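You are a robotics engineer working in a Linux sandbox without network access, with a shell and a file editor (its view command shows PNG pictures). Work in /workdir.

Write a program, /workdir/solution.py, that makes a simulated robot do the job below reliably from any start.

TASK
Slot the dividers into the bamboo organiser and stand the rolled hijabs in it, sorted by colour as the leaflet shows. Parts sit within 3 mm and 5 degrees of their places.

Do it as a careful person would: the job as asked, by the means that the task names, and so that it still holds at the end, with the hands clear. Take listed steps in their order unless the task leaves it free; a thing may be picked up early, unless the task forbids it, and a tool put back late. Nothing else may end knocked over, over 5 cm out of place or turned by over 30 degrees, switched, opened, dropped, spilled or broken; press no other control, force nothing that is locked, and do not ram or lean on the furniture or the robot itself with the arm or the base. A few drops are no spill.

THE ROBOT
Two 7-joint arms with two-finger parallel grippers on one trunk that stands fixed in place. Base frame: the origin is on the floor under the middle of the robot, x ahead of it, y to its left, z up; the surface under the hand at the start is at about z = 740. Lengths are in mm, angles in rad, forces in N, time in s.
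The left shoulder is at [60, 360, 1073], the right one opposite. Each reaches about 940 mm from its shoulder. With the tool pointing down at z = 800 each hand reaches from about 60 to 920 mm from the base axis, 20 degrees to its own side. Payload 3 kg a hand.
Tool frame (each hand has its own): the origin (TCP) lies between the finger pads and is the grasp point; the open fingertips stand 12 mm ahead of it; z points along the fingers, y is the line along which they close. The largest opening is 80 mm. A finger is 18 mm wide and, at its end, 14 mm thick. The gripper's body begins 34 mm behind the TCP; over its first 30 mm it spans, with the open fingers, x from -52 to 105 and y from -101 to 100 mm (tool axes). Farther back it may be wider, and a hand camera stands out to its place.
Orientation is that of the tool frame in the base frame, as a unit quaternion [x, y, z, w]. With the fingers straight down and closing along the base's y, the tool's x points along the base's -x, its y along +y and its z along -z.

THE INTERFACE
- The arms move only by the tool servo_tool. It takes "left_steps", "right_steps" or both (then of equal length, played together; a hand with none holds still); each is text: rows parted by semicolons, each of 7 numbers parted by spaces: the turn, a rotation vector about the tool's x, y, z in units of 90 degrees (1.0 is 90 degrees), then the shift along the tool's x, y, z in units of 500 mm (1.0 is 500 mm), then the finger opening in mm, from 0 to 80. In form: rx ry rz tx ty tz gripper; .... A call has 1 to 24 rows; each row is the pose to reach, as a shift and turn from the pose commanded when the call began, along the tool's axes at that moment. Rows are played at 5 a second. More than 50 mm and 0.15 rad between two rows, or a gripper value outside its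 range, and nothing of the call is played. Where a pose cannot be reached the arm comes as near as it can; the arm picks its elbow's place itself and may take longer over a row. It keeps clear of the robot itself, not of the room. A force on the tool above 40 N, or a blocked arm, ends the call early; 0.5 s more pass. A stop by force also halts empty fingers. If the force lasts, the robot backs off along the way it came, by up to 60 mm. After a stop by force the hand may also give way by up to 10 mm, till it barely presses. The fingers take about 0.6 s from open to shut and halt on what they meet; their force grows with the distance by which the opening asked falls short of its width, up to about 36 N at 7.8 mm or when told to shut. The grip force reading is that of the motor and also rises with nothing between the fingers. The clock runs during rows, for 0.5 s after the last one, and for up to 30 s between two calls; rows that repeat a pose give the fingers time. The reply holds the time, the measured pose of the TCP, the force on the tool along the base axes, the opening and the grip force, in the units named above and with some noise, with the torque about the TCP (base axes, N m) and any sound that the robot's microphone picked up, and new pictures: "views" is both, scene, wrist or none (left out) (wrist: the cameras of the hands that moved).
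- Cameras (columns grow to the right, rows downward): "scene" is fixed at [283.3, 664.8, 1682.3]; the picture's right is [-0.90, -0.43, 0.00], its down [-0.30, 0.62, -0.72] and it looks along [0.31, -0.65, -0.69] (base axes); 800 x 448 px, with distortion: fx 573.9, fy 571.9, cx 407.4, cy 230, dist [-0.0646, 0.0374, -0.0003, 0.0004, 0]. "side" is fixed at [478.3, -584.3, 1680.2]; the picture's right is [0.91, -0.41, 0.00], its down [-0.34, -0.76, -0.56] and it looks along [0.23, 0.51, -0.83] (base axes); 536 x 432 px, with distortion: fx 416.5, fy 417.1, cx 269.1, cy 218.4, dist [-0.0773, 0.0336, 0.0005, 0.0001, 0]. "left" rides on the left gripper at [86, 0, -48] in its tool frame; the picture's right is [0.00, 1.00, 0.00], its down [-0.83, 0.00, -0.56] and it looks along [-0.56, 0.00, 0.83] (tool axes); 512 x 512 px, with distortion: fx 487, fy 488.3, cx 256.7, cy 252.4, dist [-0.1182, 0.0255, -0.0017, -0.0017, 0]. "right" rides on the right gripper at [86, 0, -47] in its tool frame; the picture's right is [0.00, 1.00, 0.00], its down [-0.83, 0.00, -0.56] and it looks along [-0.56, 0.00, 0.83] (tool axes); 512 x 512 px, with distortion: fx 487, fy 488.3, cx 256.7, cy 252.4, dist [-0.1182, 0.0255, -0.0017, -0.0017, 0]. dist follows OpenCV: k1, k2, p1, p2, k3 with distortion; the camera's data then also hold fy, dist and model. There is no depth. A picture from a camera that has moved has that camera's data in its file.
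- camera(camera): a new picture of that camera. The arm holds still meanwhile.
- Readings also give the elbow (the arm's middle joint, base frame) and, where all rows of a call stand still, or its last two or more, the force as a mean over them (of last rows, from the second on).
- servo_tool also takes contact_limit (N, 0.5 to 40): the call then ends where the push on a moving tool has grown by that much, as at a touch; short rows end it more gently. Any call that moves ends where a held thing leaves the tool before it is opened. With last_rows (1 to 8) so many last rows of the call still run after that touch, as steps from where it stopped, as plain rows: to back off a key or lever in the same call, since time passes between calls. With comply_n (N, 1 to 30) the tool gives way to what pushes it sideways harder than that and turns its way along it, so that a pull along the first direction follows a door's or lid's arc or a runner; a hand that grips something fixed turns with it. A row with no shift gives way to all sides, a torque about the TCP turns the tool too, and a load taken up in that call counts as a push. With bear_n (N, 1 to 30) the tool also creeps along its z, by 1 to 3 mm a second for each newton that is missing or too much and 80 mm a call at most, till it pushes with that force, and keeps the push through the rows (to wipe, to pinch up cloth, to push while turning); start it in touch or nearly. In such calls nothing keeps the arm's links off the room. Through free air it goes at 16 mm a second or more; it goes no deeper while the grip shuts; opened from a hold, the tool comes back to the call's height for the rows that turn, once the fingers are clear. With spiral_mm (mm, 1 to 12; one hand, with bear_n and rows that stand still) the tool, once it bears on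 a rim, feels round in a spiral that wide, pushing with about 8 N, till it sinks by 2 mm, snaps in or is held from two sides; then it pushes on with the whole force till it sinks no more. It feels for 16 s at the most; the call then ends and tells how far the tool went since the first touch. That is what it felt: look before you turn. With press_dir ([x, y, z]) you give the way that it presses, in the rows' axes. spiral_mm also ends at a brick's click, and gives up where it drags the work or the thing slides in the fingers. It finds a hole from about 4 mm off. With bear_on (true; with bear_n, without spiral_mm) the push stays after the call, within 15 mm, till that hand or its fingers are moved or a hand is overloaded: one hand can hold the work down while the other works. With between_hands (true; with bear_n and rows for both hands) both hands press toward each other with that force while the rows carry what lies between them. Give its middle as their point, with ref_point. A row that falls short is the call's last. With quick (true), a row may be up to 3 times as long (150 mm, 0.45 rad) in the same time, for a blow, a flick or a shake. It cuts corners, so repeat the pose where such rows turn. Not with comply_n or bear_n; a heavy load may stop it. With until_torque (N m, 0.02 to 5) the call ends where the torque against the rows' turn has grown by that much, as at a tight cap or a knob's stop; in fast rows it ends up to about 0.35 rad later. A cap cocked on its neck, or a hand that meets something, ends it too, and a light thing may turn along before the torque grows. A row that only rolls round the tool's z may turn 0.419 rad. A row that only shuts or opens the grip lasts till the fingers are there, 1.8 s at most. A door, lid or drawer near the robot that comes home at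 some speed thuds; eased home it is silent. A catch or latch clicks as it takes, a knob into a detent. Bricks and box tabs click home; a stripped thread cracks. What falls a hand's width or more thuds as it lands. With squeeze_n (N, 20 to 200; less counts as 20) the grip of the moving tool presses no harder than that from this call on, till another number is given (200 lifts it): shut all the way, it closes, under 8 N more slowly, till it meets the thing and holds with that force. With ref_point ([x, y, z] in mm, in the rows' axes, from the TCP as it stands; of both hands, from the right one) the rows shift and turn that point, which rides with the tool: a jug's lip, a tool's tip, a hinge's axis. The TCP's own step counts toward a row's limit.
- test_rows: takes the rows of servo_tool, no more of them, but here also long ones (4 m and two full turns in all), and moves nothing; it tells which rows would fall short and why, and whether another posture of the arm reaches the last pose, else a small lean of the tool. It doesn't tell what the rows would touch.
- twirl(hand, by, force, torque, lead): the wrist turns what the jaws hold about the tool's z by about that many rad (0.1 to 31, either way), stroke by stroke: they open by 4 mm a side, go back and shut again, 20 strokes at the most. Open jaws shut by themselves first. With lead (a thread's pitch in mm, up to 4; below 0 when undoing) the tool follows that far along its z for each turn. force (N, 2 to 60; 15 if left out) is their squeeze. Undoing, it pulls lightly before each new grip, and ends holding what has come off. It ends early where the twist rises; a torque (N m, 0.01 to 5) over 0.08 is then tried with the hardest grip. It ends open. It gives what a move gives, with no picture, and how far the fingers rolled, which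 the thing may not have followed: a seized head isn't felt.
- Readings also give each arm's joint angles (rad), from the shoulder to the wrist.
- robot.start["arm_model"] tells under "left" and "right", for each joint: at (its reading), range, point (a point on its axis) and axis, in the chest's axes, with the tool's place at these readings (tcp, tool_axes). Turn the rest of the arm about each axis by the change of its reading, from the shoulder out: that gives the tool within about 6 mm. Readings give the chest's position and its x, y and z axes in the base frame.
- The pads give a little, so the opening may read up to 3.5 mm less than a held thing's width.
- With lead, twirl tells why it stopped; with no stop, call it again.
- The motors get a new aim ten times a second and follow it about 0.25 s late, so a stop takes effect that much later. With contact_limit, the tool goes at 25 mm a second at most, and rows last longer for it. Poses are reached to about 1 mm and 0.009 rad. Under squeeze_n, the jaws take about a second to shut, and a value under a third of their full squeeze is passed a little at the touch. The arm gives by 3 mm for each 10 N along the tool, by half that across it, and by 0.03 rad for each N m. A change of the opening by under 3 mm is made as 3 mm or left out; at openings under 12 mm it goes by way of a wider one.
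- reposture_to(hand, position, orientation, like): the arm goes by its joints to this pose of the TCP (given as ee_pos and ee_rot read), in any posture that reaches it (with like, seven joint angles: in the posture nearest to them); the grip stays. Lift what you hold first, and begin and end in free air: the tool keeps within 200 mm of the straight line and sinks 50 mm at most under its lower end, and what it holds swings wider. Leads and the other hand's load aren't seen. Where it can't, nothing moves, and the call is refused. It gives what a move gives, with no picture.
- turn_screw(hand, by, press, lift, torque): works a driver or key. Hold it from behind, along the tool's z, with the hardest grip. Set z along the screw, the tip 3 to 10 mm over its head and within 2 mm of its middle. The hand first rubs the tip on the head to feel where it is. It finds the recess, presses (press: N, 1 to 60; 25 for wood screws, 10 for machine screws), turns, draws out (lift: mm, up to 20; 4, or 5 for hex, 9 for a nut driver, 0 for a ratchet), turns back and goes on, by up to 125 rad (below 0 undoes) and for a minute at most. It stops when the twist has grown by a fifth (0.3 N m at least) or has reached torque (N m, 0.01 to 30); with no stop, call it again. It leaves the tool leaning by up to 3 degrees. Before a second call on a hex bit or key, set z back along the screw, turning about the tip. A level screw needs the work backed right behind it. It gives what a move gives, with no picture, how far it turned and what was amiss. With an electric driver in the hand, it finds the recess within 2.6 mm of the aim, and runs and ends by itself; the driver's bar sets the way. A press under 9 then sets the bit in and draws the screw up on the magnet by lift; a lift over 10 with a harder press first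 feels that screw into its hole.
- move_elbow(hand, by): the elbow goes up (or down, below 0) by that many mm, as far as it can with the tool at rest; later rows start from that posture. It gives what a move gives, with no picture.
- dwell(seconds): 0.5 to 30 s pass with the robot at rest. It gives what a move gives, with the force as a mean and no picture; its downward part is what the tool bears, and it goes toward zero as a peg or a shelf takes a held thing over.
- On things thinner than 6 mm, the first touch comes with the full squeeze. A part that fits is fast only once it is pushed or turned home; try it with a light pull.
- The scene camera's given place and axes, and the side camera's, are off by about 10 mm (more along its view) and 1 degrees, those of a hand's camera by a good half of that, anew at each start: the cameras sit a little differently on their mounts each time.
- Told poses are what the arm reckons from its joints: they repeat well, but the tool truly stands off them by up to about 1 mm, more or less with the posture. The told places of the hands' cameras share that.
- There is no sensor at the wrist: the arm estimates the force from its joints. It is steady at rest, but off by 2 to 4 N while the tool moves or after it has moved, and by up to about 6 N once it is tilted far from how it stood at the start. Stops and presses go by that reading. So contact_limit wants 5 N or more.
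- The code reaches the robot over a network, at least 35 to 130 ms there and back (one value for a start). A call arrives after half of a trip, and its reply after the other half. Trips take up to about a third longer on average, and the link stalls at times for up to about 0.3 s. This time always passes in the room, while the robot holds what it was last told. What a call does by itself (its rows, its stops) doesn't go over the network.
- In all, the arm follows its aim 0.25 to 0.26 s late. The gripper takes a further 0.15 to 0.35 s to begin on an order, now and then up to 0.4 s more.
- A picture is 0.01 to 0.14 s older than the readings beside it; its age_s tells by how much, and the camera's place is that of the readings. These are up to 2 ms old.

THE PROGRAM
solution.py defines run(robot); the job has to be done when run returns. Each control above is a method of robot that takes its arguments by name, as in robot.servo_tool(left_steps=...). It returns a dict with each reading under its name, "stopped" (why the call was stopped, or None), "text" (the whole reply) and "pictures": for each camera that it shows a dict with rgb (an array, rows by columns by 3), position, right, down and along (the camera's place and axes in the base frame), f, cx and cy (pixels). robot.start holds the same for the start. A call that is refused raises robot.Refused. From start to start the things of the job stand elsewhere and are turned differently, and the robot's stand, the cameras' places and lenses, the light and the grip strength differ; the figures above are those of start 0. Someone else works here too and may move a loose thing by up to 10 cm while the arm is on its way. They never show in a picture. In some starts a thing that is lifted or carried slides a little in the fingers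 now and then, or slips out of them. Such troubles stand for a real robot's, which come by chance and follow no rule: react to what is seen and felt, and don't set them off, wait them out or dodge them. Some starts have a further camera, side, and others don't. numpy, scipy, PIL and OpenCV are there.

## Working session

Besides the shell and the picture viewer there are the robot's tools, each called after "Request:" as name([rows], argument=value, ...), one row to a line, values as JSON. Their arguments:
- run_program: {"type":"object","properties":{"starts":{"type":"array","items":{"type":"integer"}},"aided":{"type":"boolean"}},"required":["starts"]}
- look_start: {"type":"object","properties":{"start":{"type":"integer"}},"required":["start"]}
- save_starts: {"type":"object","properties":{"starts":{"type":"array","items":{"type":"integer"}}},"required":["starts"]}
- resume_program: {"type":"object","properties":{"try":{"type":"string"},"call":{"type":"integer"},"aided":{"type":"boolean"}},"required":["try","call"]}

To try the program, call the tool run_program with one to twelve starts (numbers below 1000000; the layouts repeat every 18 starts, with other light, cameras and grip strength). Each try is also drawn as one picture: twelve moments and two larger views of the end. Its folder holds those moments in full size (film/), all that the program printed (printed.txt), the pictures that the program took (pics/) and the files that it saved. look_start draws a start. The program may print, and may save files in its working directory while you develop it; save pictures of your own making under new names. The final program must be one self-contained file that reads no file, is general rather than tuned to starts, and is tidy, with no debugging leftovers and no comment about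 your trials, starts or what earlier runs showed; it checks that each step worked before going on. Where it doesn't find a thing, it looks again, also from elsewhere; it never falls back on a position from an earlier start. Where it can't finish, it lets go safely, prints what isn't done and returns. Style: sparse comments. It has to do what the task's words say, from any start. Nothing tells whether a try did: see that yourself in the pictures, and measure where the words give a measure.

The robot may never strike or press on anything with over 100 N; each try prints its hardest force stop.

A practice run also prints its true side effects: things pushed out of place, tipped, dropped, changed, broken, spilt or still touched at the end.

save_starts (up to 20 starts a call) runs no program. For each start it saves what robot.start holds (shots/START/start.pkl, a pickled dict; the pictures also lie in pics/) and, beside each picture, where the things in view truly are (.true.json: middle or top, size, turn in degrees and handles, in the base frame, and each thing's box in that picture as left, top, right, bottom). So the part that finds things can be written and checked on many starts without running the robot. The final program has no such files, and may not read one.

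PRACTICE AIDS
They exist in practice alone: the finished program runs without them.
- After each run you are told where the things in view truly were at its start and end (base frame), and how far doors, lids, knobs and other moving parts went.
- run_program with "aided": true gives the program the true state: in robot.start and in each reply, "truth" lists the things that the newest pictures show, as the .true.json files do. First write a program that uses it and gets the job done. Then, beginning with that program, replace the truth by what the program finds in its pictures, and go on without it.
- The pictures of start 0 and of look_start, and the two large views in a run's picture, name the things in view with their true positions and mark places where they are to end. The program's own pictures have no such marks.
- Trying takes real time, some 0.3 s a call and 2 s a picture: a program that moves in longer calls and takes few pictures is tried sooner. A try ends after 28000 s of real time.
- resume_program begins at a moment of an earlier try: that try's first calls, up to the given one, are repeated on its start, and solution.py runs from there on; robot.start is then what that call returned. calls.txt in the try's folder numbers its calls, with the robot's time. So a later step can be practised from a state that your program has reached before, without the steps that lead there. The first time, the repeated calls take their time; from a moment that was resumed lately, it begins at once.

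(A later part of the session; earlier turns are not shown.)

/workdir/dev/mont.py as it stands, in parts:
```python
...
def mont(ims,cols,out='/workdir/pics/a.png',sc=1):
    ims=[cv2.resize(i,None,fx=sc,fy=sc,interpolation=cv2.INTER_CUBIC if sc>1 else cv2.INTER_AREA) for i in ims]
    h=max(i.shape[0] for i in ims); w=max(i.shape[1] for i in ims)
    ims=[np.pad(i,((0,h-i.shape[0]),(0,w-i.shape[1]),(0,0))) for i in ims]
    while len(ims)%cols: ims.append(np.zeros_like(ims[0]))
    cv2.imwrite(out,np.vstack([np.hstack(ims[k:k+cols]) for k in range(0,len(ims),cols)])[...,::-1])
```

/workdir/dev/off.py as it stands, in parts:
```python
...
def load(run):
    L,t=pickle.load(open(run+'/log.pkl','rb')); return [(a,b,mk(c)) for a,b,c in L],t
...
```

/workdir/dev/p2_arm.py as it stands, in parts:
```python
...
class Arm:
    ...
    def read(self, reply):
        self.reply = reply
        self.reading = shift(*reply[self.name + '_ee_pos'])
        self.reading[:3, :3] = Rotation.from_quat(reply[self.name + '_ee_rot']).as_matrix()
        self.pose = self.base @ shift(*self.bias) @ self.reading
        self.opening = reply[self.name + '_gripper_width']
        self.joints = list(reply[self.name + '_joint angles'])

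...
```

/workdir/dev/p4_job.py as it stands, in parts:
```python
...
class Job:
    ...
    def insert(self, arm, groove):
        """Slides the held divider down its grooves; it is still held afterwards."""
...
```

Request:
run_program(starts=[300,301,302,303,304,305,306,307,308,309,310,311])

```text
start 300: the program ran to its end; ended at 638 s after 406 calls; force stops 0; side effects: none; picture: runs/037_start300/film.png
truly, at the start (base frame, mm): bamboo organiser middle [581.0, -16.0, 772.0], turned -88.0 degrees; long divider middle [746.0, 176.0, 775.0], turned -94.0 degrees; long divider middle [781.0, 173.0, 775.0], turned -94.0 degrees; short divider middle [742.0, -160.0, 775.0], turned -90.0 degrees; short divider middle [777.0, -160.0, 775.0], turned -90.0 degrees; short divider middle [812.0, -160.0, 775.0], turned -90.0 degrees; rolled hijab middle [607.0, -210.0, 786.0], turned 19.0 degrees; rolled hijab middle [379.0, 210.0, 786.0], turned 142.0 degrees; rolled hijab middle [580.0, -337.0, 786.0], turned -174.0 degrees; rolled hijab middle [498.0, 192.0, 786.0], turned -29.0 degrees; rolled hijab middle [680.0, 246.0, 786.0], turned 88.0 degrees; rolled hijab middle [400.0, -151.0, 786.0], turned -121.0 degrees; rolled hijab middle [674.0, 348.0, 786.0], turned -25.0 degrees; rolled hijab middle [765.0, -316.0, 786.0], turned 82.0 degrees; rolled hijab middle [506.0, -212.0, 786.0], turned -23.0 degrees; rolled hijab middle [432.0, 297.0, 786.0], turned 91.0 degrees
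truly, at the end (base frame, mm): bamboo organiser middle [581.0, -16.0, 772.0], turned -88.0 degrees; long divider middle [614.0, -15.0, 774.0], turned -88.0 degrees; long divider middle [551.0, -17.0, 774.0], turned -88.0 degrees; short divider middle [580.0, 48.0, 774.0], turned -178.0 degrees; short divider middle [582.0, -16.0, 774.0], turned -178.0 degrees; short divider middle [585.0, -80.0, 774.0], turned -178.0 degrees; rolled hijab middle [643.0, 83.0, 791.0], turned 37.0 degrees; rolled hijab middle [646.0, 20.0, 791.0], turned 85.0 degrees; rolled hijab middle [649.0, -45.0, 791.0], turned -126.0 degrees; rolled hijab middle [650.0, -109.0, 791.0], turned -41.0 degrees; rolled hijab middle [579.0, 81.0, 791.0], turned 76.0 degrees; rolled hijab middle [581.0, 16.0, 791.0], turned -88.0 degrees; rolled hijab middle [583.0, -47.0, 791.0], turned -52.0 degrees; rolled hijab middle [587.0, -112.0, 791.0], turned 130.0 degrees; rolled hijab middle [514.0, 78.0, 791.0], turned -50.0 degrees; rolled hijab middle [516.0, 14.0, 791.0], turned 80.0 degrees

start 301: the program ran to its end; ended at 683 s after 419 calls; force stops 0; side effects: none; picture: runs/037_start301/film.png
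truly, at the start (base frame, mm): bamboo organiser middle [586.0, -20.0, 772.0], turned -90.0 degrees; long divider middle [767.0, 121.0, 775.0], turned -89.0 degrees; long divider middle [802.0, 121.0, 775.0], turned -89.0 degrees; short divider middle [742.0, -160.0, 775.0], turned -90.0 degrees; short divider middle [777.0, -160.0, 775.0], turned -90.0 degrees; short divider middle [812.0, -160.0, 775.0], turned -90.0 degrees; rolled hijab middle [588.0, -227.0, 786.0], turned -169.0 degrees; rolled hijab middle [530.0, 187.0, 786.0], turned -85.0 degrees; rolled hijab middle [599.0, -334.0, 786.0], turned 132.0 degrees; rolled hijab middle [554.0, 324.0, 786.0], turned 95.0 degrees; rolled hijab middle [689.0, 197.0, 786.0], turned 38.0 degrees; rolled hijab middle [497.0, -361.0, 786.0], turned 111.0 degrees; rolled hijab middle [704.0, 278.0, 786.0], turned -66.0 degrees; rolled hijab middle [695.0, -331.0, 786.0], turned -6.0 degrees; rolled hijab middle [503.0, -256.0, 786.0], turned -66.0 degrees; rolled hijab middle [446.0, 199.0, 786.0], turned -120.0 degrees
truly, at the end (base frame, mm): bamboo organiser middle [586.0, -20.0, 772.0], turned -90.0 degrees; long divider middle [619.0, -20.0, 774.0], turned -90.0 degrees; long divider middle [555.0, -20.0, 774.0], turned -90.0 degrees; short divider middle [588.0, 44.0, 774.0], turned 180.0 degrees; short divider middle [587.0, -20.0, 774.0], turned 180.0 degrees; short divider middle [587.0, -84.0, 774.0], turned -180.0 degrees; rolled hijab middle [651.0, 77.0, 791.0], turned -169.0 degrees; rolled hijab middle [650.0, 13.0, 791.0], turned -84.0 degrees; rolled hijab middle [651.0, -52.0, 791.0], turned 162.0 degrees; rolled hijab middle [650.0, -115.0, 791.0], turned 80.0 degrees; rolled hijab middle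 [586.0, 77.0, 791.0], turned 38.0 degrees; rolled hijab middle [586.0, 11.0, 791.0], turned 112.0 degrees; rolled hijab middle [587.0, -52.0, 791.0], turned -111.0 degrees; rolled hijab middle [587.0, -115.0, 791.0], turned -21.0 degrees; rolled hijab middle [523.0, 77.0, 791.0], turned -66.0 degrees; rolled hijab middle [522.0, 12.0, 791.0], turned -127.0 degrees

start 302: the program ran to its end; ended at 678 s after 436 calls; force stops 0; side effects: none; picture: runs/037_start302/film.png
truly, at the start (base frame, mm): bamboo organiser middle [566.0, -131.0, 772.0], turned -11.0 degrees; long divider middle [817.0, 4.0, 775.0], turned -92.0 degrees; long divider middle [852.0, 3.0, 775.0], turned -92.0 degrees; short divider middle [792.0, -260.0, 775.0], turned -90.0 degrees; short divider middle [827.0, -260.0, 775.0], turned -90.0 degrees; short divider middle [862.0, -260.0, 775.0], turned -90.0 degrees; rolled hijab middle [660.0, -309.0, 786.0], turned 16.0 degrees; rolled hijab middle [453.0, 109.0, 786.0], turned -38.0 degrees; rolled hijab middle [645.0, -440.0, 786.0], turned -130.0 degrees; rolled hijab middle [644.0, 178.0, 786.0], turned -179.0 degrees; rolled hijab middle [743.0, 103.0, 786.0], turned 62.0 degrees; rolled hijab middle [378.0, -331.0, 786.0], turned -124.0 degrees; rolled hijab middle [764.0, 200.0, 786.0], turned 171.0 degrees; rolled hijab middle [833.0, -416.0, 786.0], turned 155.0 degrees; rolled hijab middle [515.0, -317.0, 786.0], turned -12.0 degrees; rolled hijab middle [570.0, 91.0, 786.0], turned 7.0 degrees
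truly, at the end (base frame, mm): bamboo organiser middle [566.0, -131.0, 772.0], turned -11.0 degrees; long divider middle [572.0, -99.0, 774.0], turned 169.0 degrees; long divider middle [560.0, -162.0, 774.0], turned 169.0 degrees; short divider middle [504.0, -118.0, 774.0], turned -101.0 degrees; short divider middle [567.0, -130.0, 774.0], turned -101.0 degrees; short divider middle [629.0, -142.0, 774.0], turned -101.0 degrees; rolled hijab middle [484.0, -48.0, 791.0], turned 21.0 degrees; rolled hijab middle [548.0, -60.0, 791.0], turned -49.0 degrees; rolled hijab middle [611.0, -73.0, 791.0], turned -111.0 degrees; rolled hijab middle [673.0, -86.0, 791.0], turned 156.0 degrees; rolled hijab middle [472.0, -112.0, 791.0], turned 51.0 degrees; rolled hijab middle [535.0, -124.0, 791.0], turned -60.0 degrees; rolled hijab middle [598.0, -137.0, 791.0], turned 149.0 degrees; rolled hijab middle [661.0, -148.0, 791.0], turned -170.0 degrees; rolled hijab middle [460.0, -175.0, 791.0], turned -8.0 degrees; rolled hijab middle [523.0, -186.0, 791.0], turned 0.0 degrees

start 303: the program ran to its end; ended at 608 s after 378 calls; force stops 0; side effects: none; picture: runs/037_start303/film.png
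truly, at the start (base frame, mm): bamboo organiser middle [571.0, -74.0, 772.0], turned -91.0 degrees; long divider middle [767.0, 78.0, 775.0], turned -98.0 degrees; long divider middle [802.0, 73.0, 775.0], turned -98.0 degrees; short divider middle [742.0, -210.0, 775.0], turned -90.0 degrees; short divider middle [777.0, -210.0, 775.0], turned -90.0 degrees; short divider middle [812.0, -210.0, 775.0], turned -90.0 degrees; rolled hijab middle [569.0, -279.0, 786.0], turned 37.0 degrees; rolled hijab middle [390.0, 157.0, 786.0], turned -122.0 degrees; rolled hijab middle [557.0, -391.0, 786.0], turned 53.0 degrees; rolled hijab middle [621.0, 198.0, 786.0], turned 177.0 degrees; rolled hijab middle [675.0, 120.0, 786.0], turned 30.0 degrees; rolled hijab middle [348.0, -263.0, 786.0], turned -170.0 degrees; rolled hijab middle [708.0, 220.0, 786.0], turned -88.0 degrees; rolled hijab middle [721.0, -395.0, 786.0], turned 78.0 degrees; rolled hijab middle [337.0, -143.0, 786.0], turned 6.0 degrees; rolled hijab middle [627.0, 289.0, 786.0], turned -150.0 degrees
truly, at the end (base frame, mm): bamboo organiser middle [571.0, -74.0, 772.0], turned -91.0 degrees; long divider middle [604.0, -74.0, 774.0], turned -91.0 degrees; long divider middle [540.0, -73.0, 774.0], turned -91.0 degrees; short divider middle [573.0, -10.0, 774.0], turned 179.0 degrees; short divider middle [571.0, -74.0, 774.0], turned 179.0 degrees; short divider middle [571.0, -138.0, 774.0], turned 179.0 degrees; rolled hijab middle [637.0, 22.0, 791.0], turned 52.0 degrees; rolled hijab middle [636.0, -42.0, 791.0], turned -123.0 degrees; rolled hijab middle [636.0, -107.0, 791.0], turned 82.0 degrees; rolled hijab middle [635.0, -171.0, 791.0], turned 176.0 degrees; rolled hijab middle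 [573.0, 23.0, 791.0], turned 44.0 degrees; rolled hijab middle [572.0, -41.0, 791.0], turned -170.0 degrees; rolled hijab middle [572.0, -106.0, 791.0], turned -134.0 degrees; rolled hijab middle [570.0, -170.0, 791.0], turned 137.0 degrees; rolled hijab middle [508.0, 22.0, 791.0], turned 36.0 degrees; rolled hijab middle [508.0, -40.0, 791.0], turned -165.0 degrees

start 304: the program ran to its end; ended at 594 s after 391 calls; force stops 0; side effects: none; picture: runs/037_start304/film.png
truly, at the start (base frame, mm): bamboo organiser middle [596.0, 34.0, 772.0], turned -91.0 degrees; long divider middle [765.0, 141.0, 775.0], turned -79.0 degrees; long divider middle [800.0, 148.0, 775.0], turned -79.0 degrees; short divider middle [742.0, -110.0, 775.0], turned -90.0 degrees; short divider middle [777.0, -110.0, 775.0], turned -90.0 degrees; short divider middle [812.0, -110.0, 775.0], turned -90.0 degrees; rolled hijab middle [612.0, -152.0, 786.0], turned 8.0 degrees; rolled hijab middle [531.0, 264.0, 786.0], turned -89.0 degrees; rolled hijab middle [607.0, -240.0, 786.0], turned -140.0 degrees; rolled hijab middle [459.0, 392.0, 786.0], turned 68.0 degrees; rolled hijab middle [687.0, 220.0, 786.0], turned 44.0 degrees; rolled hijab middle [417.0, -249.0, 786.0], turned 174.0 degrees; rolled hijab middle [725.0, 386.0, 786.0], turned -94.0 degrees; rolled hijab middle [713.0, -279.0, 786.0], turned -55.0 degrees; rolled hijab middle [416.0, -140.0, 786.0], turned 123.0 degrees; rolled hijab middle [366.0, 156.0, 786.0], turned 44.0 degrees
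truly, at the end (base frame, mm): bamboo organiser middle [596.0, 34.0, 772.0], turned -91.0 degrees; long divider middle [629.0, 34.0, 774.0], turned -91.0 degrees; long divider middle [565.0, 35.0, 774.0], turned -91.0 degrees; short divider middle [598.0, 98.0, 774.0], turned 179.0 degrees; short divider middle [597.0, 34.0, 774.0], turned 179.0 degrees; short divider middle [596.0, -30.0, 774.0], turned 179.0 degrees; rolled hijab middle [662.0, 130.0, 791.0], turned 97.0 degrees; rolled hijab middle [662.0, 65.0, 791.0], turned -105.0 degrees; rolled hijab middle [661.0, 2.0, 791.0], turned -126.0 degrees; rolled hijab middle [660.0, -62.0, 791.0], turned 53.0 degrees; rolled hijab middle [598.0, 131.0, 791.0], turned 59.0 degrees; rolled hijab middle [597.0, 66.0, 791.0], turned 174.0 degrees; rolled hijab middle [597.0, 3.0, 791.0], turned -125.0 degrees; rolled hijab middle [596.0, -61.0, 791.0], turned -71.0 degrees; rolled hijab middle [534.0, 131.0, 791.0], turned 122.0 degrees; rolled hijab middle [533.0, 68.0, 791.0], turned 59.0 degrees

start 305: the program ran to its end; ended at 642 s after 414 calls; force stops 0; side effects: none; picture: runs/037_start305/film.png
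truly, at the start (base frame, mm): bamboo organiser middle [636.0, -70.0, 772.0], turned -90.0 degrees; long divider middle [822.0, 39.0, 775.0], turned -84.0 degrees; long divider middle [856.0, 43.0, 775.0], turned -84.0 degrees; short divider middle [792.0, -210.0, 775.0], turned -90.0 degrees; short divider middle [827.0, -210.0, 775.0], turned -90.0 degrees; short divider middle [862.0, -210.0, 775.0], turned -90.0 degrees; rolled hijab middle [640.0, -259.0, 786.0], turned -175.0 degrees; rolled hijab middle [507.0, 147.0, 786.0], turned 97.0 degrees; rolled hijab middle [661.0, -369.0, 786.0], turned -121.0 degrees; rolled hijab middle [631.0, 262.0, 786.0], turned -162.0 degrees; rolled hijab middle [750.0, 124.0, 786.0], turned 44.0 degrees; rolled hijab middle [491.0, -400.0, 786.0], turned -6.0 degrees; rolled hijab middle [746.0, 259.0, 786.0], turned 146.0 degrees; rolled hijab middle [822.0, -365.0, 786.0], turned -114.0 degrees; rolled hijab middle [522.0, -303.0, 786.0], turned 102.0 degrees; rolled hijab middle [493.0, 305.0, 786.0], turned -144.0 degrees
truly, at the end (base frame, mm): bamboo organiser middle [636.0, -70.0, 772.0], turned -90.0 degrees; long divider middle [669.0, -70.0, 774.0], turned -90.0 degrees; long divider middle [605.0, -70.0, 774.0], turned -90.0 degrees; short divider middle [637.0, -6.0, 774.0], turned -180.0 degrees; short divider middle [637.0, -70.0, 774.0], turned -180.0 degrees; short divider middle [637.0, -134.0, 774.0], turned -180.0 degrees; rolled hijab middle [702.0, 26.0, 791.0], turned -175.0 degrees; rolled hijab middle [700.0, -38.0, 791.0], turned 97.0 degrees; rolled hijab middle [700.0, -102.0, 791.0], turned -105.0 degrees; rolled hijab middle [700.0, -166.0, 791.0], turned -162.0 degrees; rolled hijab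 middle [636.0, 27.0, 791.0], turned 75.0 degrees; rolled hijab middle [638.0, -38.0, 791.0], turned 32.0 degrees; rolled hijab middle [636.0, -102.0, 791.0], turned 101.0 degrees; rolled hijab middle [637.0, -166.0, 791.0], turned -83.0 degrees; rolled hijab middle [573.0, 26.0, 791.0], turned 117.0 degrees; rolled hijab middle [572.0, -39.0, 791.0], turned -159.0 degrees

start 306: the program ran to its end; ended at 643 s after 404 calls; force stops 0; side effects: none; picture: runs/037_start306/film.png
truly, at the start (base frame, mm): bamboo organiser middle [634.0, -79.0, 772.0], turned -91.0 degrees; long divider middle [820.0, 53.0, 775.0], turned -92.0 degrees; long divider middle [855.0, 52.0, 775.0], turned -92.0 degrees; short divider middle [792.0, -210.0, 775.0], turned -90.0 degrees; short divider middle [827.0, -210.0, 775.0], turned -90.0 degrees; short divider middle [862.0, -210.0, 775.0], turned -90.0 degrees; rolled hijab middle [657.0, -260.0, 786.0], turned 19.0 degrees; rolled hijab middle [458.0, 57.0, 786.0], turned 10.0 degrees; rolled hijab middle [675.0, -368.0, 786.0], turned -126.0 degrees; rolled hijab middle [627.0, 208.0, 786.0], turned 104.0 degrees; rolled hijab middle [754.0, 117.0, 786.0], turned 41.0 degrees; rolled hijab middle [586.0, -396.0, 786.0], turned 102.0 degrees; rolled hijab middle [731.0, 254.0, 786.0], turned -111.0 degrees; rolled hijab middle [863.0, -383.0, 786.0], turned -164.0 degrees; rolled hijab middle [434.0, -269.0, 786.0], turned -30.0 degrees; rolled hijab middle [469.0, 227.0, 786.0], turned 32.0 degrees
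truly, at the end (base frame, mm): bamboo organiser middle [634.0, -79.0, 772.0], turned -91.0 degrees; long divider middle [667.0, -79.0, 774.0], turned -91.0 degrees; long divider middle [603.0, -77.0, 774.0], turned -91.0 degrees; short divider middle [636.0, -15.0, 774.0], turned 179.0 degrees; short divider middle [635.0, -79.0, 774.0], turned 179.0 degrees; short divider middle [634.0, -142.0, 774.0], turned 179.0 degrees; rolled hijab middle [702.0, 16.0, 791.0], turned 18.0 degrees; rolled hijab middle [700.0, -46.0, 791.0], turned 9.0 degrees; rolled hijab middle [699.0, -112.0, 791.0], turned -98.0 degrees; rolled hijab middle [697.0, -176.0, 791.0], turned -3.0 degrees; rolled hijab middle [637.0, 17.0, 791.0], turned 86.0 degrees; rolled hijab middle [636.0, -46.0, 791.0], turned 132.0 degrees; rolled hijab middle [635.0, -110.0, 791.0], turned -127.0 degrees; rolled hijab middle [634.0, -174.0, 791.0], turned 135.0 degrees; rolled hijab middle [572.0, 20.0, 791.0], turned -16.0 degrees; rolled hijab middle [571.0, -44.0, 791.0], turned 30.0 degrees

start 307: the program ran to its end; ended at 743 s after 477 calls; force stops 0; side effects: none; picture: runs/037_start307/film.png
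truly, at the start (base frame, mm): bamboo organiser middle [595.0, -24.0, 772.0], turned -92.0 degrees; long divider middle [773.0, 89.0, 775.0], turned -92.0 degrees; long divider middle [808.0, 87.0, 775.0], turned -92.0 degrees; short divider middle [742.0, -160.0, 775.0], turned -90.0 degrees; short divider middle [777.0, -160.0, 775.0], turned -90.0 degrees; short divider middle [812.0, -160.0, 775.0], turned -90.0 degrees; rolled hijab middle [592.0, -209.0, 786.0], turned 0.0 degrees; rolled hijab middle [432.0, 81.0, 786.0], turned 95.0 degrees; rolled hijab middle [604.0, -285.0, 786.0], turned -144.0 degrees; rolled hijab middle [571.0, 267.0, 786.0], turned 146.0 degrees; rolled hijab middle [699.0, 242.0, 786.0], turned 113.0 degrees; rolled hijab middle [487.0, -327.0, 786.0], turned 57.0 degrees; rolled hijab middle [724.0, 326.0, 786.0], turned 170.0 degrees; rolled hijab middle [695.0, -305.0, 786.0], turned 103.0 degrees; rolled hijab middle [416.0, -181.0, 786.0], turned -144.0 degrees; rolled hijab middle [432.0, 201.0, 786.0], turned 157.0 degrees
truly, at the end (base frame, mm): bamboo organiser middle [595.0, -24.0, 772.0], turned -92.0 degrees; long divider middle [628.0, -25.0, 774.0], turned -92.0 degrees; long divider middle [564.0, -23.0, 774.0], turned -92.0 degrees; short divider middle [598.0, 39.0, 774.0], turned 178.0 degrees; short divider middle [596.0, -24.0, 774.0], turned 179.0 degrees; short divider middle [594.0, -88.0, 774.0], turned 178.0 degrees; rolled hijab middle [663.0, 70.0, 791.0], turned 14.0 degrees; rolled hijab middle [661.0, 7.0, 791.0], turned 93.0 degrees; rolled hijab middle [659.0, -57.0, 791.0], turned -100.0 degrees; rolled hijab middle [656.0, -122.0, 791.0], turned 129.0 degrees; rolled hijab middle [598.0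, 73.0, 791.0], turned 37.0 degrees; rolled hijab middle [597.0, 8.0, 791.0], turned 71.0 degrees; rolled hijab middle [595.0, -56.0, 791.0], turned 154.0 degrees; rolled hijab middle [594.0, -121.0, 791.0], turned 87.0 degrees; rolled hijab middle [535.0, 74.0, 791.0], turned -145.0 degrees; rolled hijab middle [532.0, 10.0, 791.0], turned 120.0 degrees

start 308: the program ran to its end; ended at 656 s after 418 calls; force stops 0; side effects: none; picture: runs/037_start308/film.png
truly, at the start (base frame, mm): bamboo organiser middle [574.0, -75.0, 772.0], turned -88.0 degrees; long divider middle [783.0, 59.0, 775.0], turned -89.0 degrees; long divider middle [818.0, 60.0, 775.0], turned -89.0 degrees; short divider middle [742.0, -210.0, 775.0], turned -90.0 degrees; short divider middle [777.0, -210.0, 775.0], turned -90.0 degrees; short divider middle [812.0, -210.0, 775.0], turned -90.0 degrees; rolled hijab middle [575.0, -278.0, 786.0], turned -133.0 degrees; rolled hijab middle [410.0, 74.0, 786.0], turned -175.0 degrees; rolled hijab middle [574.0, -422.0, 786.0], turned 85.0 degrees; rolled hijab middle [610.0, 231.0, 786.0], turned -176.0 degrees; rolled hijab middle [705.0, 163.0, 786.0], turned 56.0 degrees; rolled hijab middle [497.0, -395.0, 786.0], turned -79.0 degrees; rolled hijab middle [750.0, 249.0, 786.0], turned -85.0 degrees; rolled hijab middle [733.0, -358.0, 786.0], turned 59.0 degrees; rolled hijab middle [494.0, -302.0, 786.0], turned -5.0 degrees; rolled hijab middle [492.0, 157.0, 786.0], turned 140.0 degrees
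truly, at the end (base frame, mm): bamboo organiser middle [574.0, -75.0, 772.0], turned -88.0 degrees; long divider middle [607.0, -73.0, 774.0], turned -87.0 degrees; long divider middle [543.0, -76.0, 774.0], turned -87.0 degrees; short divider middle [572.0, -11.0, 774.0], turned -177.0 degrees; short divider middle [575.0, -75.0, 774.0], turned -178.0 degrees; short divider middle [578.0, -139.0, 774.0], turned -178.0 degrees; rolled hijab middle [635.0, 25.0, 791.0], turned -116.0 degrees; rolled hijab middle [638.0, -40.0, 791.0], turned -53.0 degrees; rolled hijab middle [641.0, -105.0, 791.0], turned 117.0 degrees; rolled hijab middle [643.0, -168.0, 791.0], turned -158.0 degrees; rolled hijab middle [570.0, 22.0, 791.0], turned -2.0 degrees; rolled hijab middle [574.0, -43.0, 791.0], turned -76.0 degrees; rolled hijab middle [576.0, -106.0, 791.0], turned -97.0 degrees; rolled hijab middle [578.0, -172.0, 791.0], turned 53.0 degrees; rolled hijab middle [506.0, 19.0, 791.0], turned 12.0 degrees; rolled hijab middle [508.0, -45.0, 791.0], turned 142.0 degrees

start 309: the program ran to its end; ended at 619 s after 397 calls; force stops 0; side effects: none; picture: runs/037_start309/film.png
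truly, at the start (base frame, mm): bamboo organiser middle [632.0, 27.0, 772.0], turned -87.0 degrees; long divider middle [822.0, 209.0, 775.0], turned -88.0 degrees; long divider middle [857.0, 210.0, 775.0], turned -88.0 degrees; short divider middle [792.0, -110.0, 775.0], turned -90.0 degrees; short divider middle [827.0, -110.0, 775.0], turned -90.0 degrees; short divider middle [862.0, -110.0, 775.0], turned -90.0 degrees; rolled hijab middle [596.0, -154.0, 786.0], turned 0.0 degrees; rolled hijab middle [455.0, 148.0, 786.0], turned 15.0 degrees; rolled hijab middle [602.0, -274.0, 786.0], turned -117.0 degrees; rolled hijab middle [677.0, 312.0, 786.0], turned 171.0 degrees; rolled hijab middle [743.0, 218.0, 786.0], turned 54.0 degrees; rolled hijab middle [383.0, -266.0, 786.0], turned 154.0 degrees; rolled hijab middle [760.0, 347.0, 786.0], turned 48.0 degrees; rolled hijab middle [815.0, -277.0, 786.0], turned -159.0 degrees; rolled hijab middle [431.0, -152.0, 786.0], turned -41.0 degrees; rolled hijab middle [522.0, 325.0, 786.0], turned 130.0 degrees
truly, at the end (base frame, mm): bamboo organiser middle [632.0, 27.0, 772.0], turned -87.0 degrees; long divider middle [665.0, 28.0, 774.0], turned -87.0 degrees; long divider middle [601.0, 25.0, 774.0], turned -87.0 degrees; short divider middle [630.0, 91.0, 774.0], turned -178.0 degrees; short divider middle [633.0, 27.0, 774.0], turned -178.0 degrees; short divider middle [637.0, -38.0, 774.0], turned 3.0 degrees; rolled hijab middle [692.0, 126.0, 791.0], turned 33.0 degrees; rolled hijab middle [695.0, 61.0, 791.0], turned 17.0 degrees; rolled hijab middle [699.0, -1.0, 791.0], turned -99.0 degrees; rolled hijab middle [701.0, -68.0, 791.0], turned 144.0 degrees; rolled hijab middle [627.0, 123.0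, 791.0], turned 87.0 degrees; rolled hijab middle [631.0, 59.0, 791.0], turned -174.0 degrees; rolled hijab middle [635.0, -5.0, 791.0], turned 21.0 degrees; rolled hijab middle [638.0, -69.0, 791.0], turned -126.0 degrees; rolled hijab middle [565.0, 121.0, 791.0], turned -38.0 degrees; rolled hijab middle [567.0, 56.0, 791.0], turned 118.0 degrees

start 310: the program ran to its end; ended at 586 s after 380 calls; force stops 0; side effects: none; picture: runs/037_start310/film.png
truly, at the start (base frame, mm): bamboo organiser middle [580.0, 33.0, 772.0], turned -90.0 degrees; long divider middle [768.0, 140.0, 775.0], turned -96.0 degrees; long divider middle [803.0, 136.0, 775.0], turned -96.0 degrees; short divider middle [745.0, -128.0, 775.0], turned -92.0 degrees; short divider middle [780.0, -130.0, 775.0], turned -92.0 degrees; short divider middle [815.0, -131.0, 775.0], turned -92.0 degrees; rolled hijab middle [588.0, -156.0, 786.0], turned 18.0 degrees; rolled hijab middle [510.0, 227.0, 786.0], turned -94.0 degrees; rolled hijab middle [548.0, -240.0, 786.0], turned -169.0 degrees; rolled hijab middle [601.0, 338.0, 786.0], turned 171.0 degrees; rolled hijab middle [687.0, 220.0, 786.0], turned 44.0 degrees; rolled hijab middle [627.0, -252.0, 786.0], turned 11.0 degrees; rolled hijab middle [690.0, 310.0, 786.0], turned -125.0 degrees; rolled hijab middle [697.0, -356.0, 786.0], turned -140.0 degrees; rolled hijab middle [392.0, -121.0, 786.0], turned 93.0 degrees; rolled hijab middle [435.0, 249.0, 786.0], turned 147.0 degrees
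truly, at the end (base frame, mm): bamboo organiser middle [580.0, 33.0, 772.0], turned -90.0 degrees; long divider middle [613.0, 32.0, 774.0], turned -90.0 degrees; long divider middle [549.0, 33.0, 774.0], turned -90.0 degrees; short divider middle [581.0, 96.0, 774.0], turned 180.0 degrees; short divider middle [582.0, 32.0, 774.0], turned 180.0 degrees; short divider middle [582.0, -32.0, 774.0], turned 180.0 degrees; rolled hijab middle [647.0, 130.0, 791.0], turned 18.0 degrees; rolled hijab middle [646.0, 65.0, 791.0], turned -94.0 degrees; rolled hijab middle [646.0, 0.0, 791.0], turned -154.0 degrees; rolled hijab middle [645.0, -64.0, 791.0], turned 155.0 degrees; rolled hijab middle [581.0, 129.0, 791.0], turned -46.0 degrees; rolled hijab middle [583.0, 66.0, 791.0], turned -4.0 degrees; rolled hijab middle [582.0, 2.0, 791.0], turned -170.0 degrees; rolled hijab middle [582.0, -64.0, 791.0], turned -110.0 degrees; rolled hijab middle [518.0, 129.0, 791.0], turned 78.0 degrees; rolled hijab middle [517.0, 65.0, 791.0], turned 132.0 degrees

start 311: the program ran to its end; ended at 673 s after 425 calls; force stops 0; side effects: none; picture: runs/037_start311/film.png
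truly, at the start (base frame, mm): bamboo organiser middle [650.0, 26.0, 772.0], turned -90.0 degrees; long divider middle [809.0, 149.0, 775.0], turned -86.0 degrees; long divider middle [844.0, 151.0, 775.0], turned -86.0 degrees; short divider middle [792.0, -110.0, 775.0], turned -90.0 degrees; short divider middle [827.0, -110.0, 775.0], turned -90.0 degrees; short divider middle [862.0, -110.0, 775.0], turned -90.0 degrees; rolled hijab middle [657.0, -160.0, 786.0], turned 19.0 degrees; rolled hijab middle [459.0, 93.0, 786.0], turned -112.0 degrees; rolled hijab middle [650.0, -238.0, 786.0], turned -156.0 degrees; rolled hijab middle [659.0, 318.0, 786.0], turned 174.0 degrees; rolled hijab middle [740.0, 218.0, 786.0], turned 46.0 degrees; rolled hijab middle [528.0, -299.0, 786.0], turned -6.0 degrees; rolled hijab middle [786.0, 323.0, 786.0], turned -99.0 degrees; rolled hijab middle [802.0, -260.0, 786.0], turned -147.0 degrees; rolled hijab middle [485.0, -83.0, 786.0], turned 46.0 degrees; rolled hijab middle [413.0, 172.0, 786.0], turned -97.0 degrees
truly, at the end (base frame, mm): bamboo organiser middle [650.0, 26.0, 772.0], turned -90.0 degrees; long divider middle [684.0, 26.0, 774.0], turned -90.0 degrees; long divider middle [620.0, 26.0, 774.0], turned -90.0 degrees; short divider middle [651.0, 90.0, 774.0], turned -180.0 degrees; short divider middle [651.0, 26.0, 774.0], turned -180.0 degrees; short divider middle [653.0, -38.0, 774.0], turned -180.0 degrees; rolled hijab middle [715.0, 123.0, 791.0], turned 34.0 degrees; rolled hijab middle [716.0, 59.0, 791.0], turned 13.0 degrees; rolled hijab middle [717.0, -5.0, 791.0], turned -141.0 degrees; rolled hijab middle [716.0, -70.0, 791.0], turned 115.0 degrees; rolled hijab middle [650.0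, 123.0, 791.0], turned 61.0 degrees; rolled hijab middle [651.0, 59.0, 791.0], turned 10.0 degrees; rolled hijab middle [651.0, -6.0, 791.0], turned -113.0 degrees; rolled hijab middle [652.0, -70.0, 791.0], turned -131.0 degrees; rolled hijab middle [587.0, 122.0, 791.0], turned 47.0 degrees; rolled hijab middle [587.0, 57.0, 791.0], turned -97.0 degrees
```

```bash
cd /workdir; ls runs/037_start300 runs/037_start300/film; for s in runs/037_*; do echo "$s: $(cat $s/printed.txt | head -3)"; done; head -c 600 runs/037_start300/calls.txt
```

```text
runs/037_start300:
calls.txt
film
film.png
pics
printed.txt
solution.py

runs/037_start300/film:
00_0s.png
01_27s.png
02_65s.png
03_91s.png
04_117s.png
05_147s.png
06_210s.png
07_266s.png
08_333s.png
09_418s.png
10_575s.png
11_638s.png
runs/037_start300: 
runs/037_start301: 
runs/037_start302: 
runs/037_start303: 
runs/037_start304: 
runs/037_start305: 
runs/037_start306: 
runs/037_start307: 
runs/037_start308: 
runs/037_start309: 
runs/037_start310: 
runs/037_start311: 
1 0.1 s camera
2 0.2 s camera
3 2.0 s servo_tool
4 4.0 s servo_tool
5 4.1 s camera
6 6.7 s servo_tool
7 6.8 s camera
8 9.4 s servo_tool
9 9.5 s camera
10 12.3 s servo_tool
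11 12.4 s camera
12 15.2 s servo_tool
13 15.3 s camera
14 21.5 s servo_tool
15 21.6 s camera
16 23.0 s servo_tool
17 23.1 s camera
18 24.7 s servo_tool
19 24.8 s camera
20 27.0 s servo_tool
21 27.1 s camera
22 30.2 s servo_tool
23 33.3 s servo_tool
24 33.4 s camera
25 36.0 s servo_tool
26 36.1 s camera
27 38.7 s servo_tool
28 38.8 s camera
29 41.6 s servo_tool
30 41.7 s camera
31 44.5 s servo_tool
32 44.6 s camera
33 50.8 s 
```

View /workdir/runs/037_start307/film.png

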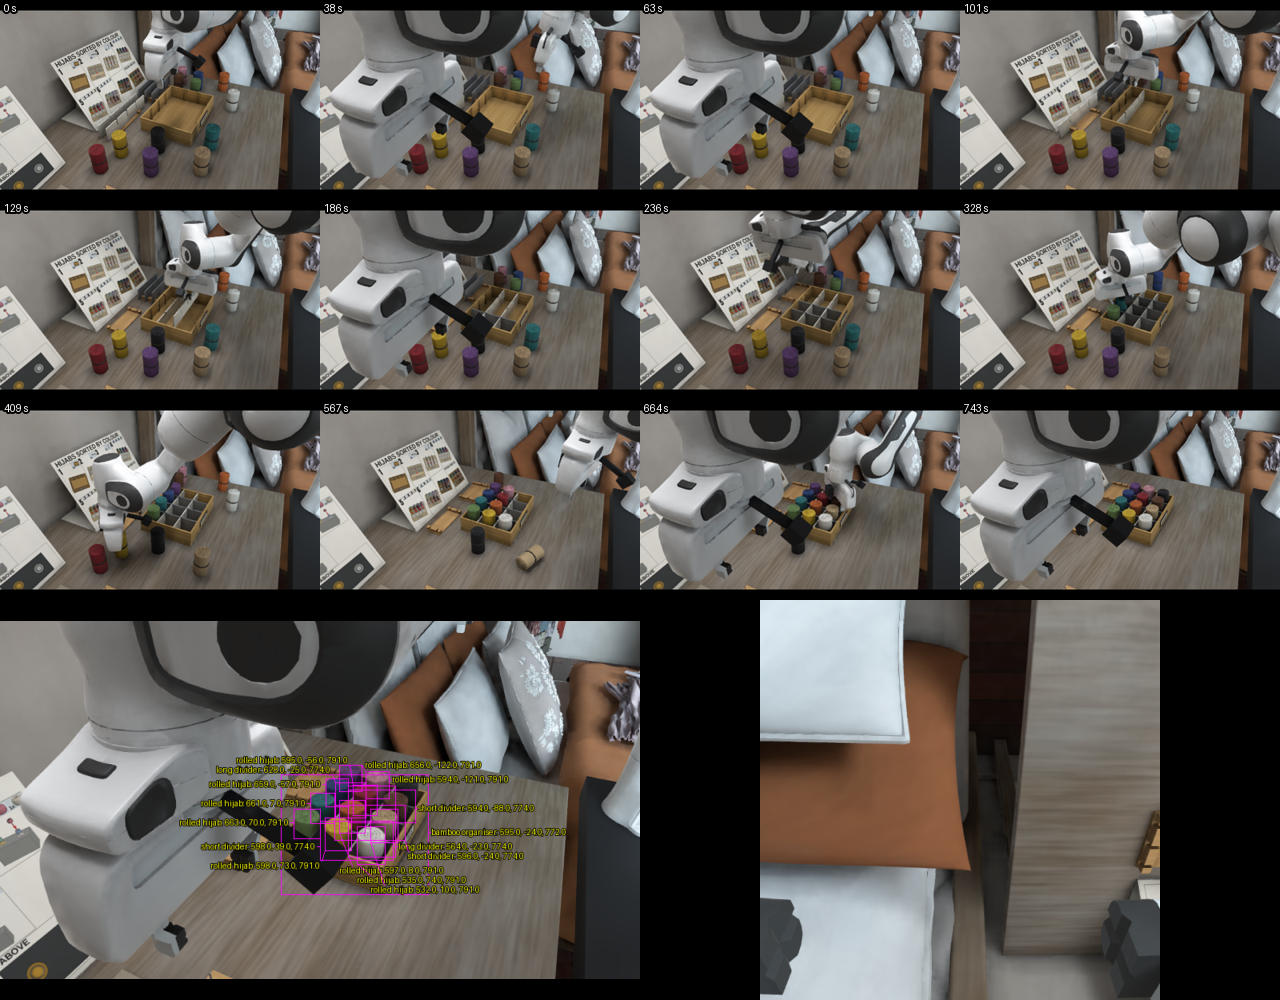

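```bash
cd /workdir; cat > /tmp/meas.py <<'E'
import numpy as np
D={
300:((581,-16,-88),[(614,-15,-88),(551,-17,-88),(580,48,-178),(582,-16,-178),(585,-80,-178)],[(643,83),(646,20),(649,-45),(650,-109),(579,81),(581,16),(583,-47),(587,-112),(514,78),(516,14)]),
301:((586,-20,-90),[(619,-20,-90),(555,-20,-90),(588,44,180),(587,-20,180),(587,-84,180)],[(651,77),(650,13),(651,-52),(650,-115),(586,77),(586,11),(587,-52),(587,-115),(523,77),(522,12)]),
302:((566,-131,-11),[(572,-99,169),(560,-162,169),(504,-118,-101),(567,-130,-101),(629,-142,-101)],[(484,-48),(548,-60),(611,-73),(673,-86),(472,-112),(535,-124),(598,-137),(661,-148),(460,-175),(523,-186)]),
303:((571,-74,-91),[(604,-74,-91),(540,-73,-91),(573,-10,179),(571,-74,179),(571,-138,179)],[(637,22),(636,-42),(636,-107),(635,-171),(573,23),(572,-41),(572,-106),(570,-170),(508,22),(508,-40)]),
304:((596,34,-91),[(629,34,-91),(565,35,-91),(598,98,179),(597,34,179),(596,-30,179)],[(662,130),(662,65),(661,2),(660,-62),(598,131),(597,66),(597,3),(596,-61),(534,131),(533,68)]),
305:((636,-70,-90),[(669,-70,-90),(605,-70,-90),(637,-6,180),(637,-70,180),(637,-134,180)],[(702,26),(700,-38),(700,-102),(700,-166),(636,27),(638,-38),(636,-102),(637,-166),(573,26),(572,-39)]),
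306:((634,-79,-91),[(667,-79,-91),(603,-77,-91),(636,-15,179),(635,-79,179),(634,-142,179)],[(702,16),(700,-46),(699,-112),(697,-176),(637,17),(636,-46),(635,-110),(634,-174),(572,20),(571,-44)]),
307:((595,-24,-92),[(628,-25,-92),(564,-23,-92),(598,39,178),(596,-24,179),(594,-88,178)],[(663,70),(661,7),(659,-57),(656,-122),(598,73),(597,8),(595,-56),(594,-121),(535,74),(532,10)]),
308:((574,-75,-88),[(607,-73,-87),(543,-76,-87),(572,-11,-177),(575,-75,-178),(578,-139,-178)],[(635,25),(638,-40),(641,-105),(643,-168),(570,22),(574,-43),(576,-106),(578,-172),(506,19),(508,-45)]),
309:((632,27,-87),[(665,28,-87),(601,25,-87),(630,91,-178),(633,27,-178),(637,-38,3)],[(692,126),(695,61),(699,-1),(701,-68),(627,123),(631,59),(635,-5),(638,-69),(565,121),(567,56)]),
310:((580,33,-90),[(613,32,-90),(549,33,-90),(581,96,180),(582,32,180),(582,-32,180)],[(647,130),(646,65),(646,0),(645,-64),(581,129),(583,66),(582,2),(582,-64),(518,129),(517,65)]),
311:((650,26,-90),[(684,26,-90),(620,26,-90),(651,90,180),(651,26,180),(653,-38,180)],[(715,123),(716,59),(717,-5),(716,-70),(650,123),(651,59),(651,-6),(652,-70),(587,122),(587,57)]),
}
dv=np.array([(0,32),(0,-32),(-64,0),(0,0),(64,0)]); cells=np.array([(x,y) for y in (64,0,-64) for x in (-96,-32,32,96)])[:10]
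for s,(t,d,r) in D.items():
    a=np.radians(t[2]); R=np.array([[np.cos(a),-np.sin(a)],[np.sin(a),np.cos(a)]]); c=np.array(t[:2])+R@[0,1]
    d=np.array(d,float); ed=np.linalg.norm((d[:,:2]-c)@R-dv,axis=1); er=np.linalg.norm((np.array(r)-c)@R-cells,axis=1)
    ang=np.abs((d[:,2]-t[2]+45)%90-45).max()
    print(s,'div max %.1f mm %.0f deg  roll max %.1f mean %.1f'%(ed.max(),ang,er.max(),er.mean()))
E
python3 /tmp/meas.py; cut -d' ' -f4- runs/037_*/calls.txt | sort | uniq -c; ls runs/037_start300/pics | tail -4; cat /tmp/m.py
```

```text
300 div max 1.0 mm 0 deg  roll max 2.1 mean 1.1
301 div max 1.0 mm 0 deg  roll max 1.4 mean 1.0
302 div max 0.8 mm 0 deg  roll max 1.5 mean 0.8
303 div max 1.0 mm 0 deg  roll max 2.0 mean 1.0
304 div max 0.6 mm 0 deg  roll max 1.3 mean 1.0
305 div max 0.0 mm 0 deg  roll max 1.4 mean 0.9
306 div max 1.5 mm 0 deg  roll max 2.2 mean 1.2
307 div max 1.0 mm 1 deg  roll max 1.7 mean 0.9
308 div max 0.8 mm 1 deg  roll max 1.9 mean 1.2
309 div max 1.3 mm 1 deg  roll max 2.7 mean 0.9
310 div max 1.4 mm 0 deg  roll max 2.2 mean 1.2
311 div max 2.0 mm 0 deg  roll max 2.2 mean 1.0
   1331 camera
     25 move_elbow
   3589 servo_tool
448_left.json
448_left.png
451_right.json
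451_right.png
import sys,glob,cv2,numpy as np,os
sys.path.insert(0,'/workdir/dev'); from mont import mont
run=sys.argv[1]; lo,hi=int(sys.argv[2]),int(sys.argv[3]); cols=int(sys.argv[4]); sc=float(sys.argv[5])
fs=[f for f in glob.glob(f'/workdir/runs/{run}/pics/*.png') if lo<=int(os.path.basename(f).split('_')[0])<=hi]
fs.sort(key=lambda f:int(os.path.basename(f).split('_')[0]))
ims=[]
for f in fs:
    im=cv2.imread(f)[...,::-1].copy(); cv2.putText(im,os.path.basename(f)[:-4],(5,30),0,1,(255,0,0),2); ims.append(im)
mont(ims,cols,sc=sc); print(len(ims))
```

```bash
cd /workdir; cat >> /tmp/meas.py <<'E'
print('tray pose refined within its rounding, from the five dividers')
import itertools
for s,(t,d,r) in D.items():
    d=np.array(d,float); best=None
    for dx,dy,da in itertools.product(np.linspace(-.5,.5,11),repeat=3):
        a=np.radians(t[2]+da); R=np.array([[np.cos(a),-np.sin(a)],[np.sin(a),np.cos(a)]]); c=np.array(t[:2])+(dx,dy)+R@[0,1]
        e=(((d[:,:2]-c)@R-dv)**2).sum()
        if best is None or e<best[0]: best=(e,R,c)
    _,R,c=best
    print(s,'div %.1f roll %.1f'%(np.linalg.norm((d[:,:2]-c)@R-dv,axis=1).max(),np.linalg.norm((np.array(r)-c)@R-cells,axis=1).max()))
E
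python3 /tmp/meas.py | tail -13
python3 - <<'E'
import sys,glob,cv2,os
sys.path.insert(0,'/workdir/dev'); from mont import mont
ims=[]
for s in range(300,312):
    fs=sorted(glob.glob(f'/workdir/runs/037_start{s}/pics/*.png'),key=lambda f:int(os.path.basename(f).split('_')[0]))
    print(s,len(fs),os.path.basename(fs[-1]), open(f'/workdir/runs/037_start{s}/calls.txt').read().count('camera'))
    im=cv2.imread(fs[-1])[...,::-1].copy(); cv2.putText(im,str(s),(5,30),0,1,(255,0,0),2); ims.append(im)
mont(ims,4,sc=0.7)
E
```

```text
tray pose refined within its rounding, from the five dividers
300 div 0.6 roll 1.8
301 div 0.4 roll 2.1
302 div 0.6 roll 1.6
303 div 0.8 roll 1.8
304 div 0.3 roll 1.0
305 div 0.0 roll 1.4
306 div 0.9 roll 1.8
307 div 0.7 roll 1.6
308 div 0.4 roll 1.8
309 div 0.8 roll 2.3
310 div 0.8 roll 2.3
311 div 0.9 roll 1.3
300 110 451_right.png 106
301 117 466_right.png 113
302 121 483_right.png 117
303 107 422_right.png 103
304 109 435_left.png 105
305 115 459_right.png 111
306 112 449_right.png 108
307 138 526_right.png 134
308 114 464_right.png 110
309 110 442_left.png 106
310 106 424_left.png 102
311 120 472_left.png 116
```

View /workdir/pics/a.png

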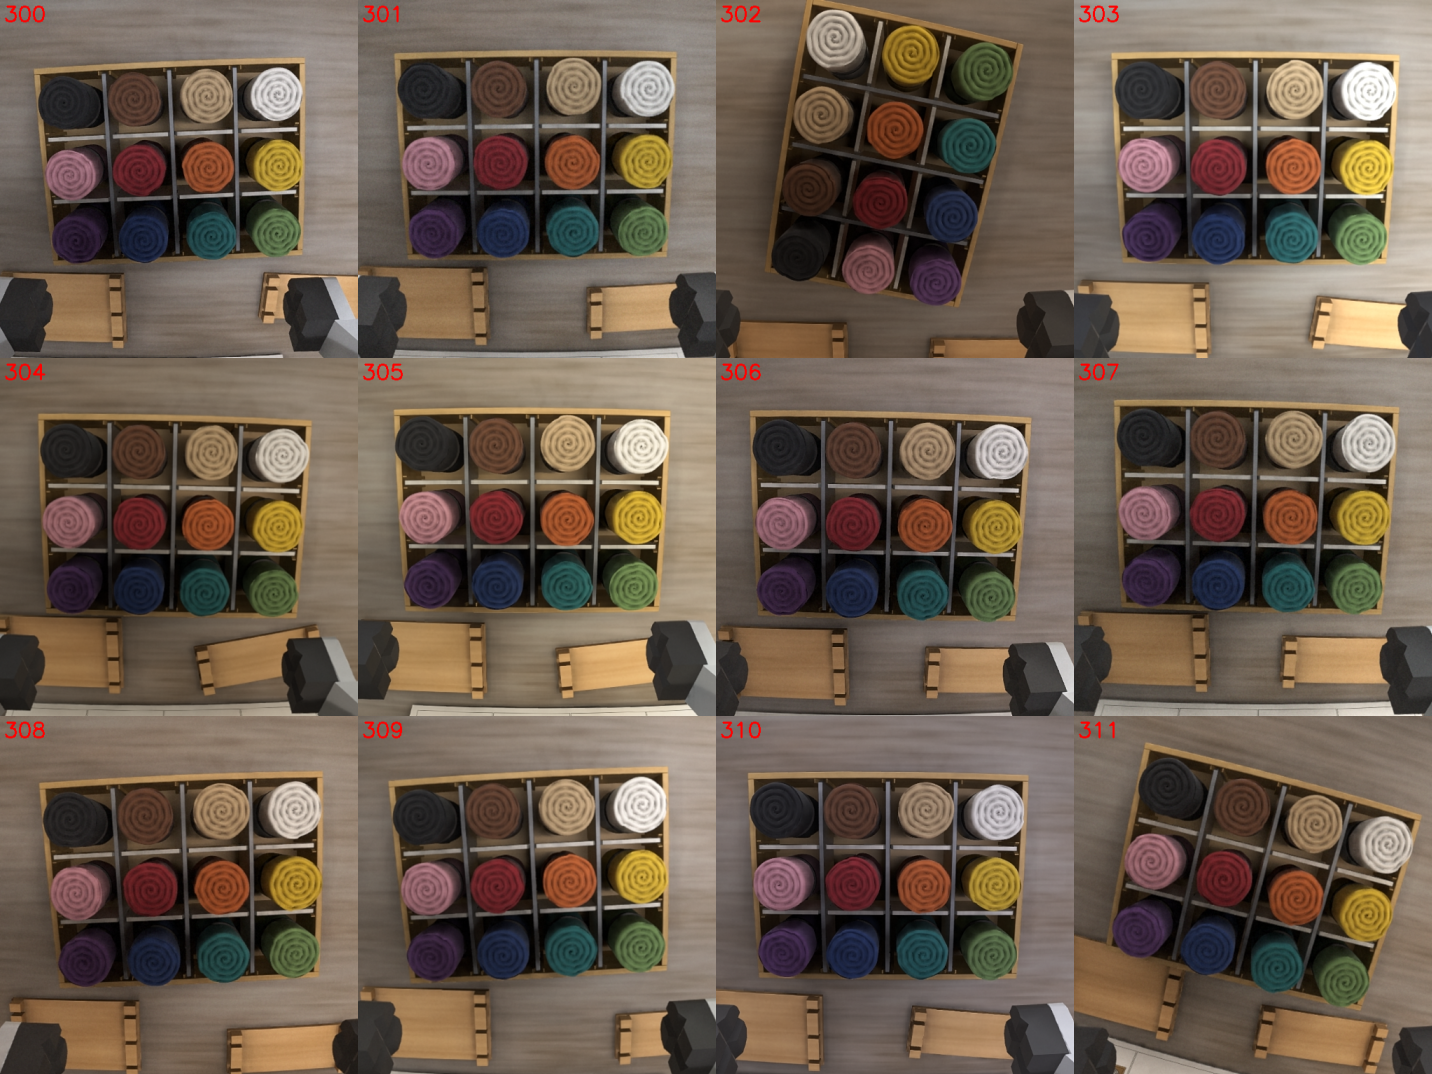

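```bash
cd /workdir; cat runs/037_start307/pics/526_right.json | head -c 700; echo; cat > /tmp/ev.py <<'E'
import sys,glob,json,os,numpy as np
for run in sys.argv[1:]:
    fs=sorted(glob.glob(f'{run}/pics/*.json'),key=lambda f:int(os.path.basename(f).split('_')[0]))
    out=[]
    for f in fs:
        n=os.path.basename(f)[:-5]
        if n.startswith('000'): continue
        j=json.load(open(f)); p=np.array(j['position']); a=np.array(j['along']); r=np.array(j['right'])
        out.append((n,p,a,r))
    # a look round: four successive views of one hand that aim at one point 380 mm off
    tg=[p+380*a for n,p,a,r in out]; hits=[]
    i=20
    while i<len(out)-3:
        if all(np.linalg.norm(tg[i]-tg[i+k])<15 for k in (1,2,3)) and np.linalg.norm(out[i][1]-out[i+1][1])>40:
            hits.append((out[i][0],tg[i].round().tolist())); i+=5
        else: i+=1
    print(os.path.basename(run),len(out),hits)
E
python3 /tmp/ev.py runs/037_*
```

```text
{"position": [553.0, -24.8, 1129.6], "right": [-0.0009, 1.0, 0.003], "down": [0.9861, 0.0005, 0.1662], "along": [0.1662, 0.0031, -0.9861], "f": 487.0, "cx": 256.7, "cy": 252.4, "fy": 488.3, "dist": [-0.1182, 0.0255, -0.0017, -0.0017, 0], "model": "radial", "age_s": 0.043}
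037_start300 106 []
037_start301 113 [('379_left', [444.0, 199.0, 785.0])]
037_start302 117 [('403_left', [562.0, 58.0, 785.0])]
037_start303 103 []
037_start304 105 []
037_start305 111 [('311_right', [510.0, -350.0, 786.0])]
037_start306 108 [('104_right', [467.0, -63.0, 785.0])]
037_start307 134 [('214_right', [593.0, -88.0, 785.0]), ('416_left', [481.0, 110.0, 785.0]), ('438_left', [416.0, 153.0, 785.0]), ('494_left', [591.0, 157.0, 785.0])]
037_start308 110 []
037_start309 106 []
037_start310 102 []
037_start311 116 [('190_right', [550.0, -200.0, 785.0])]
```

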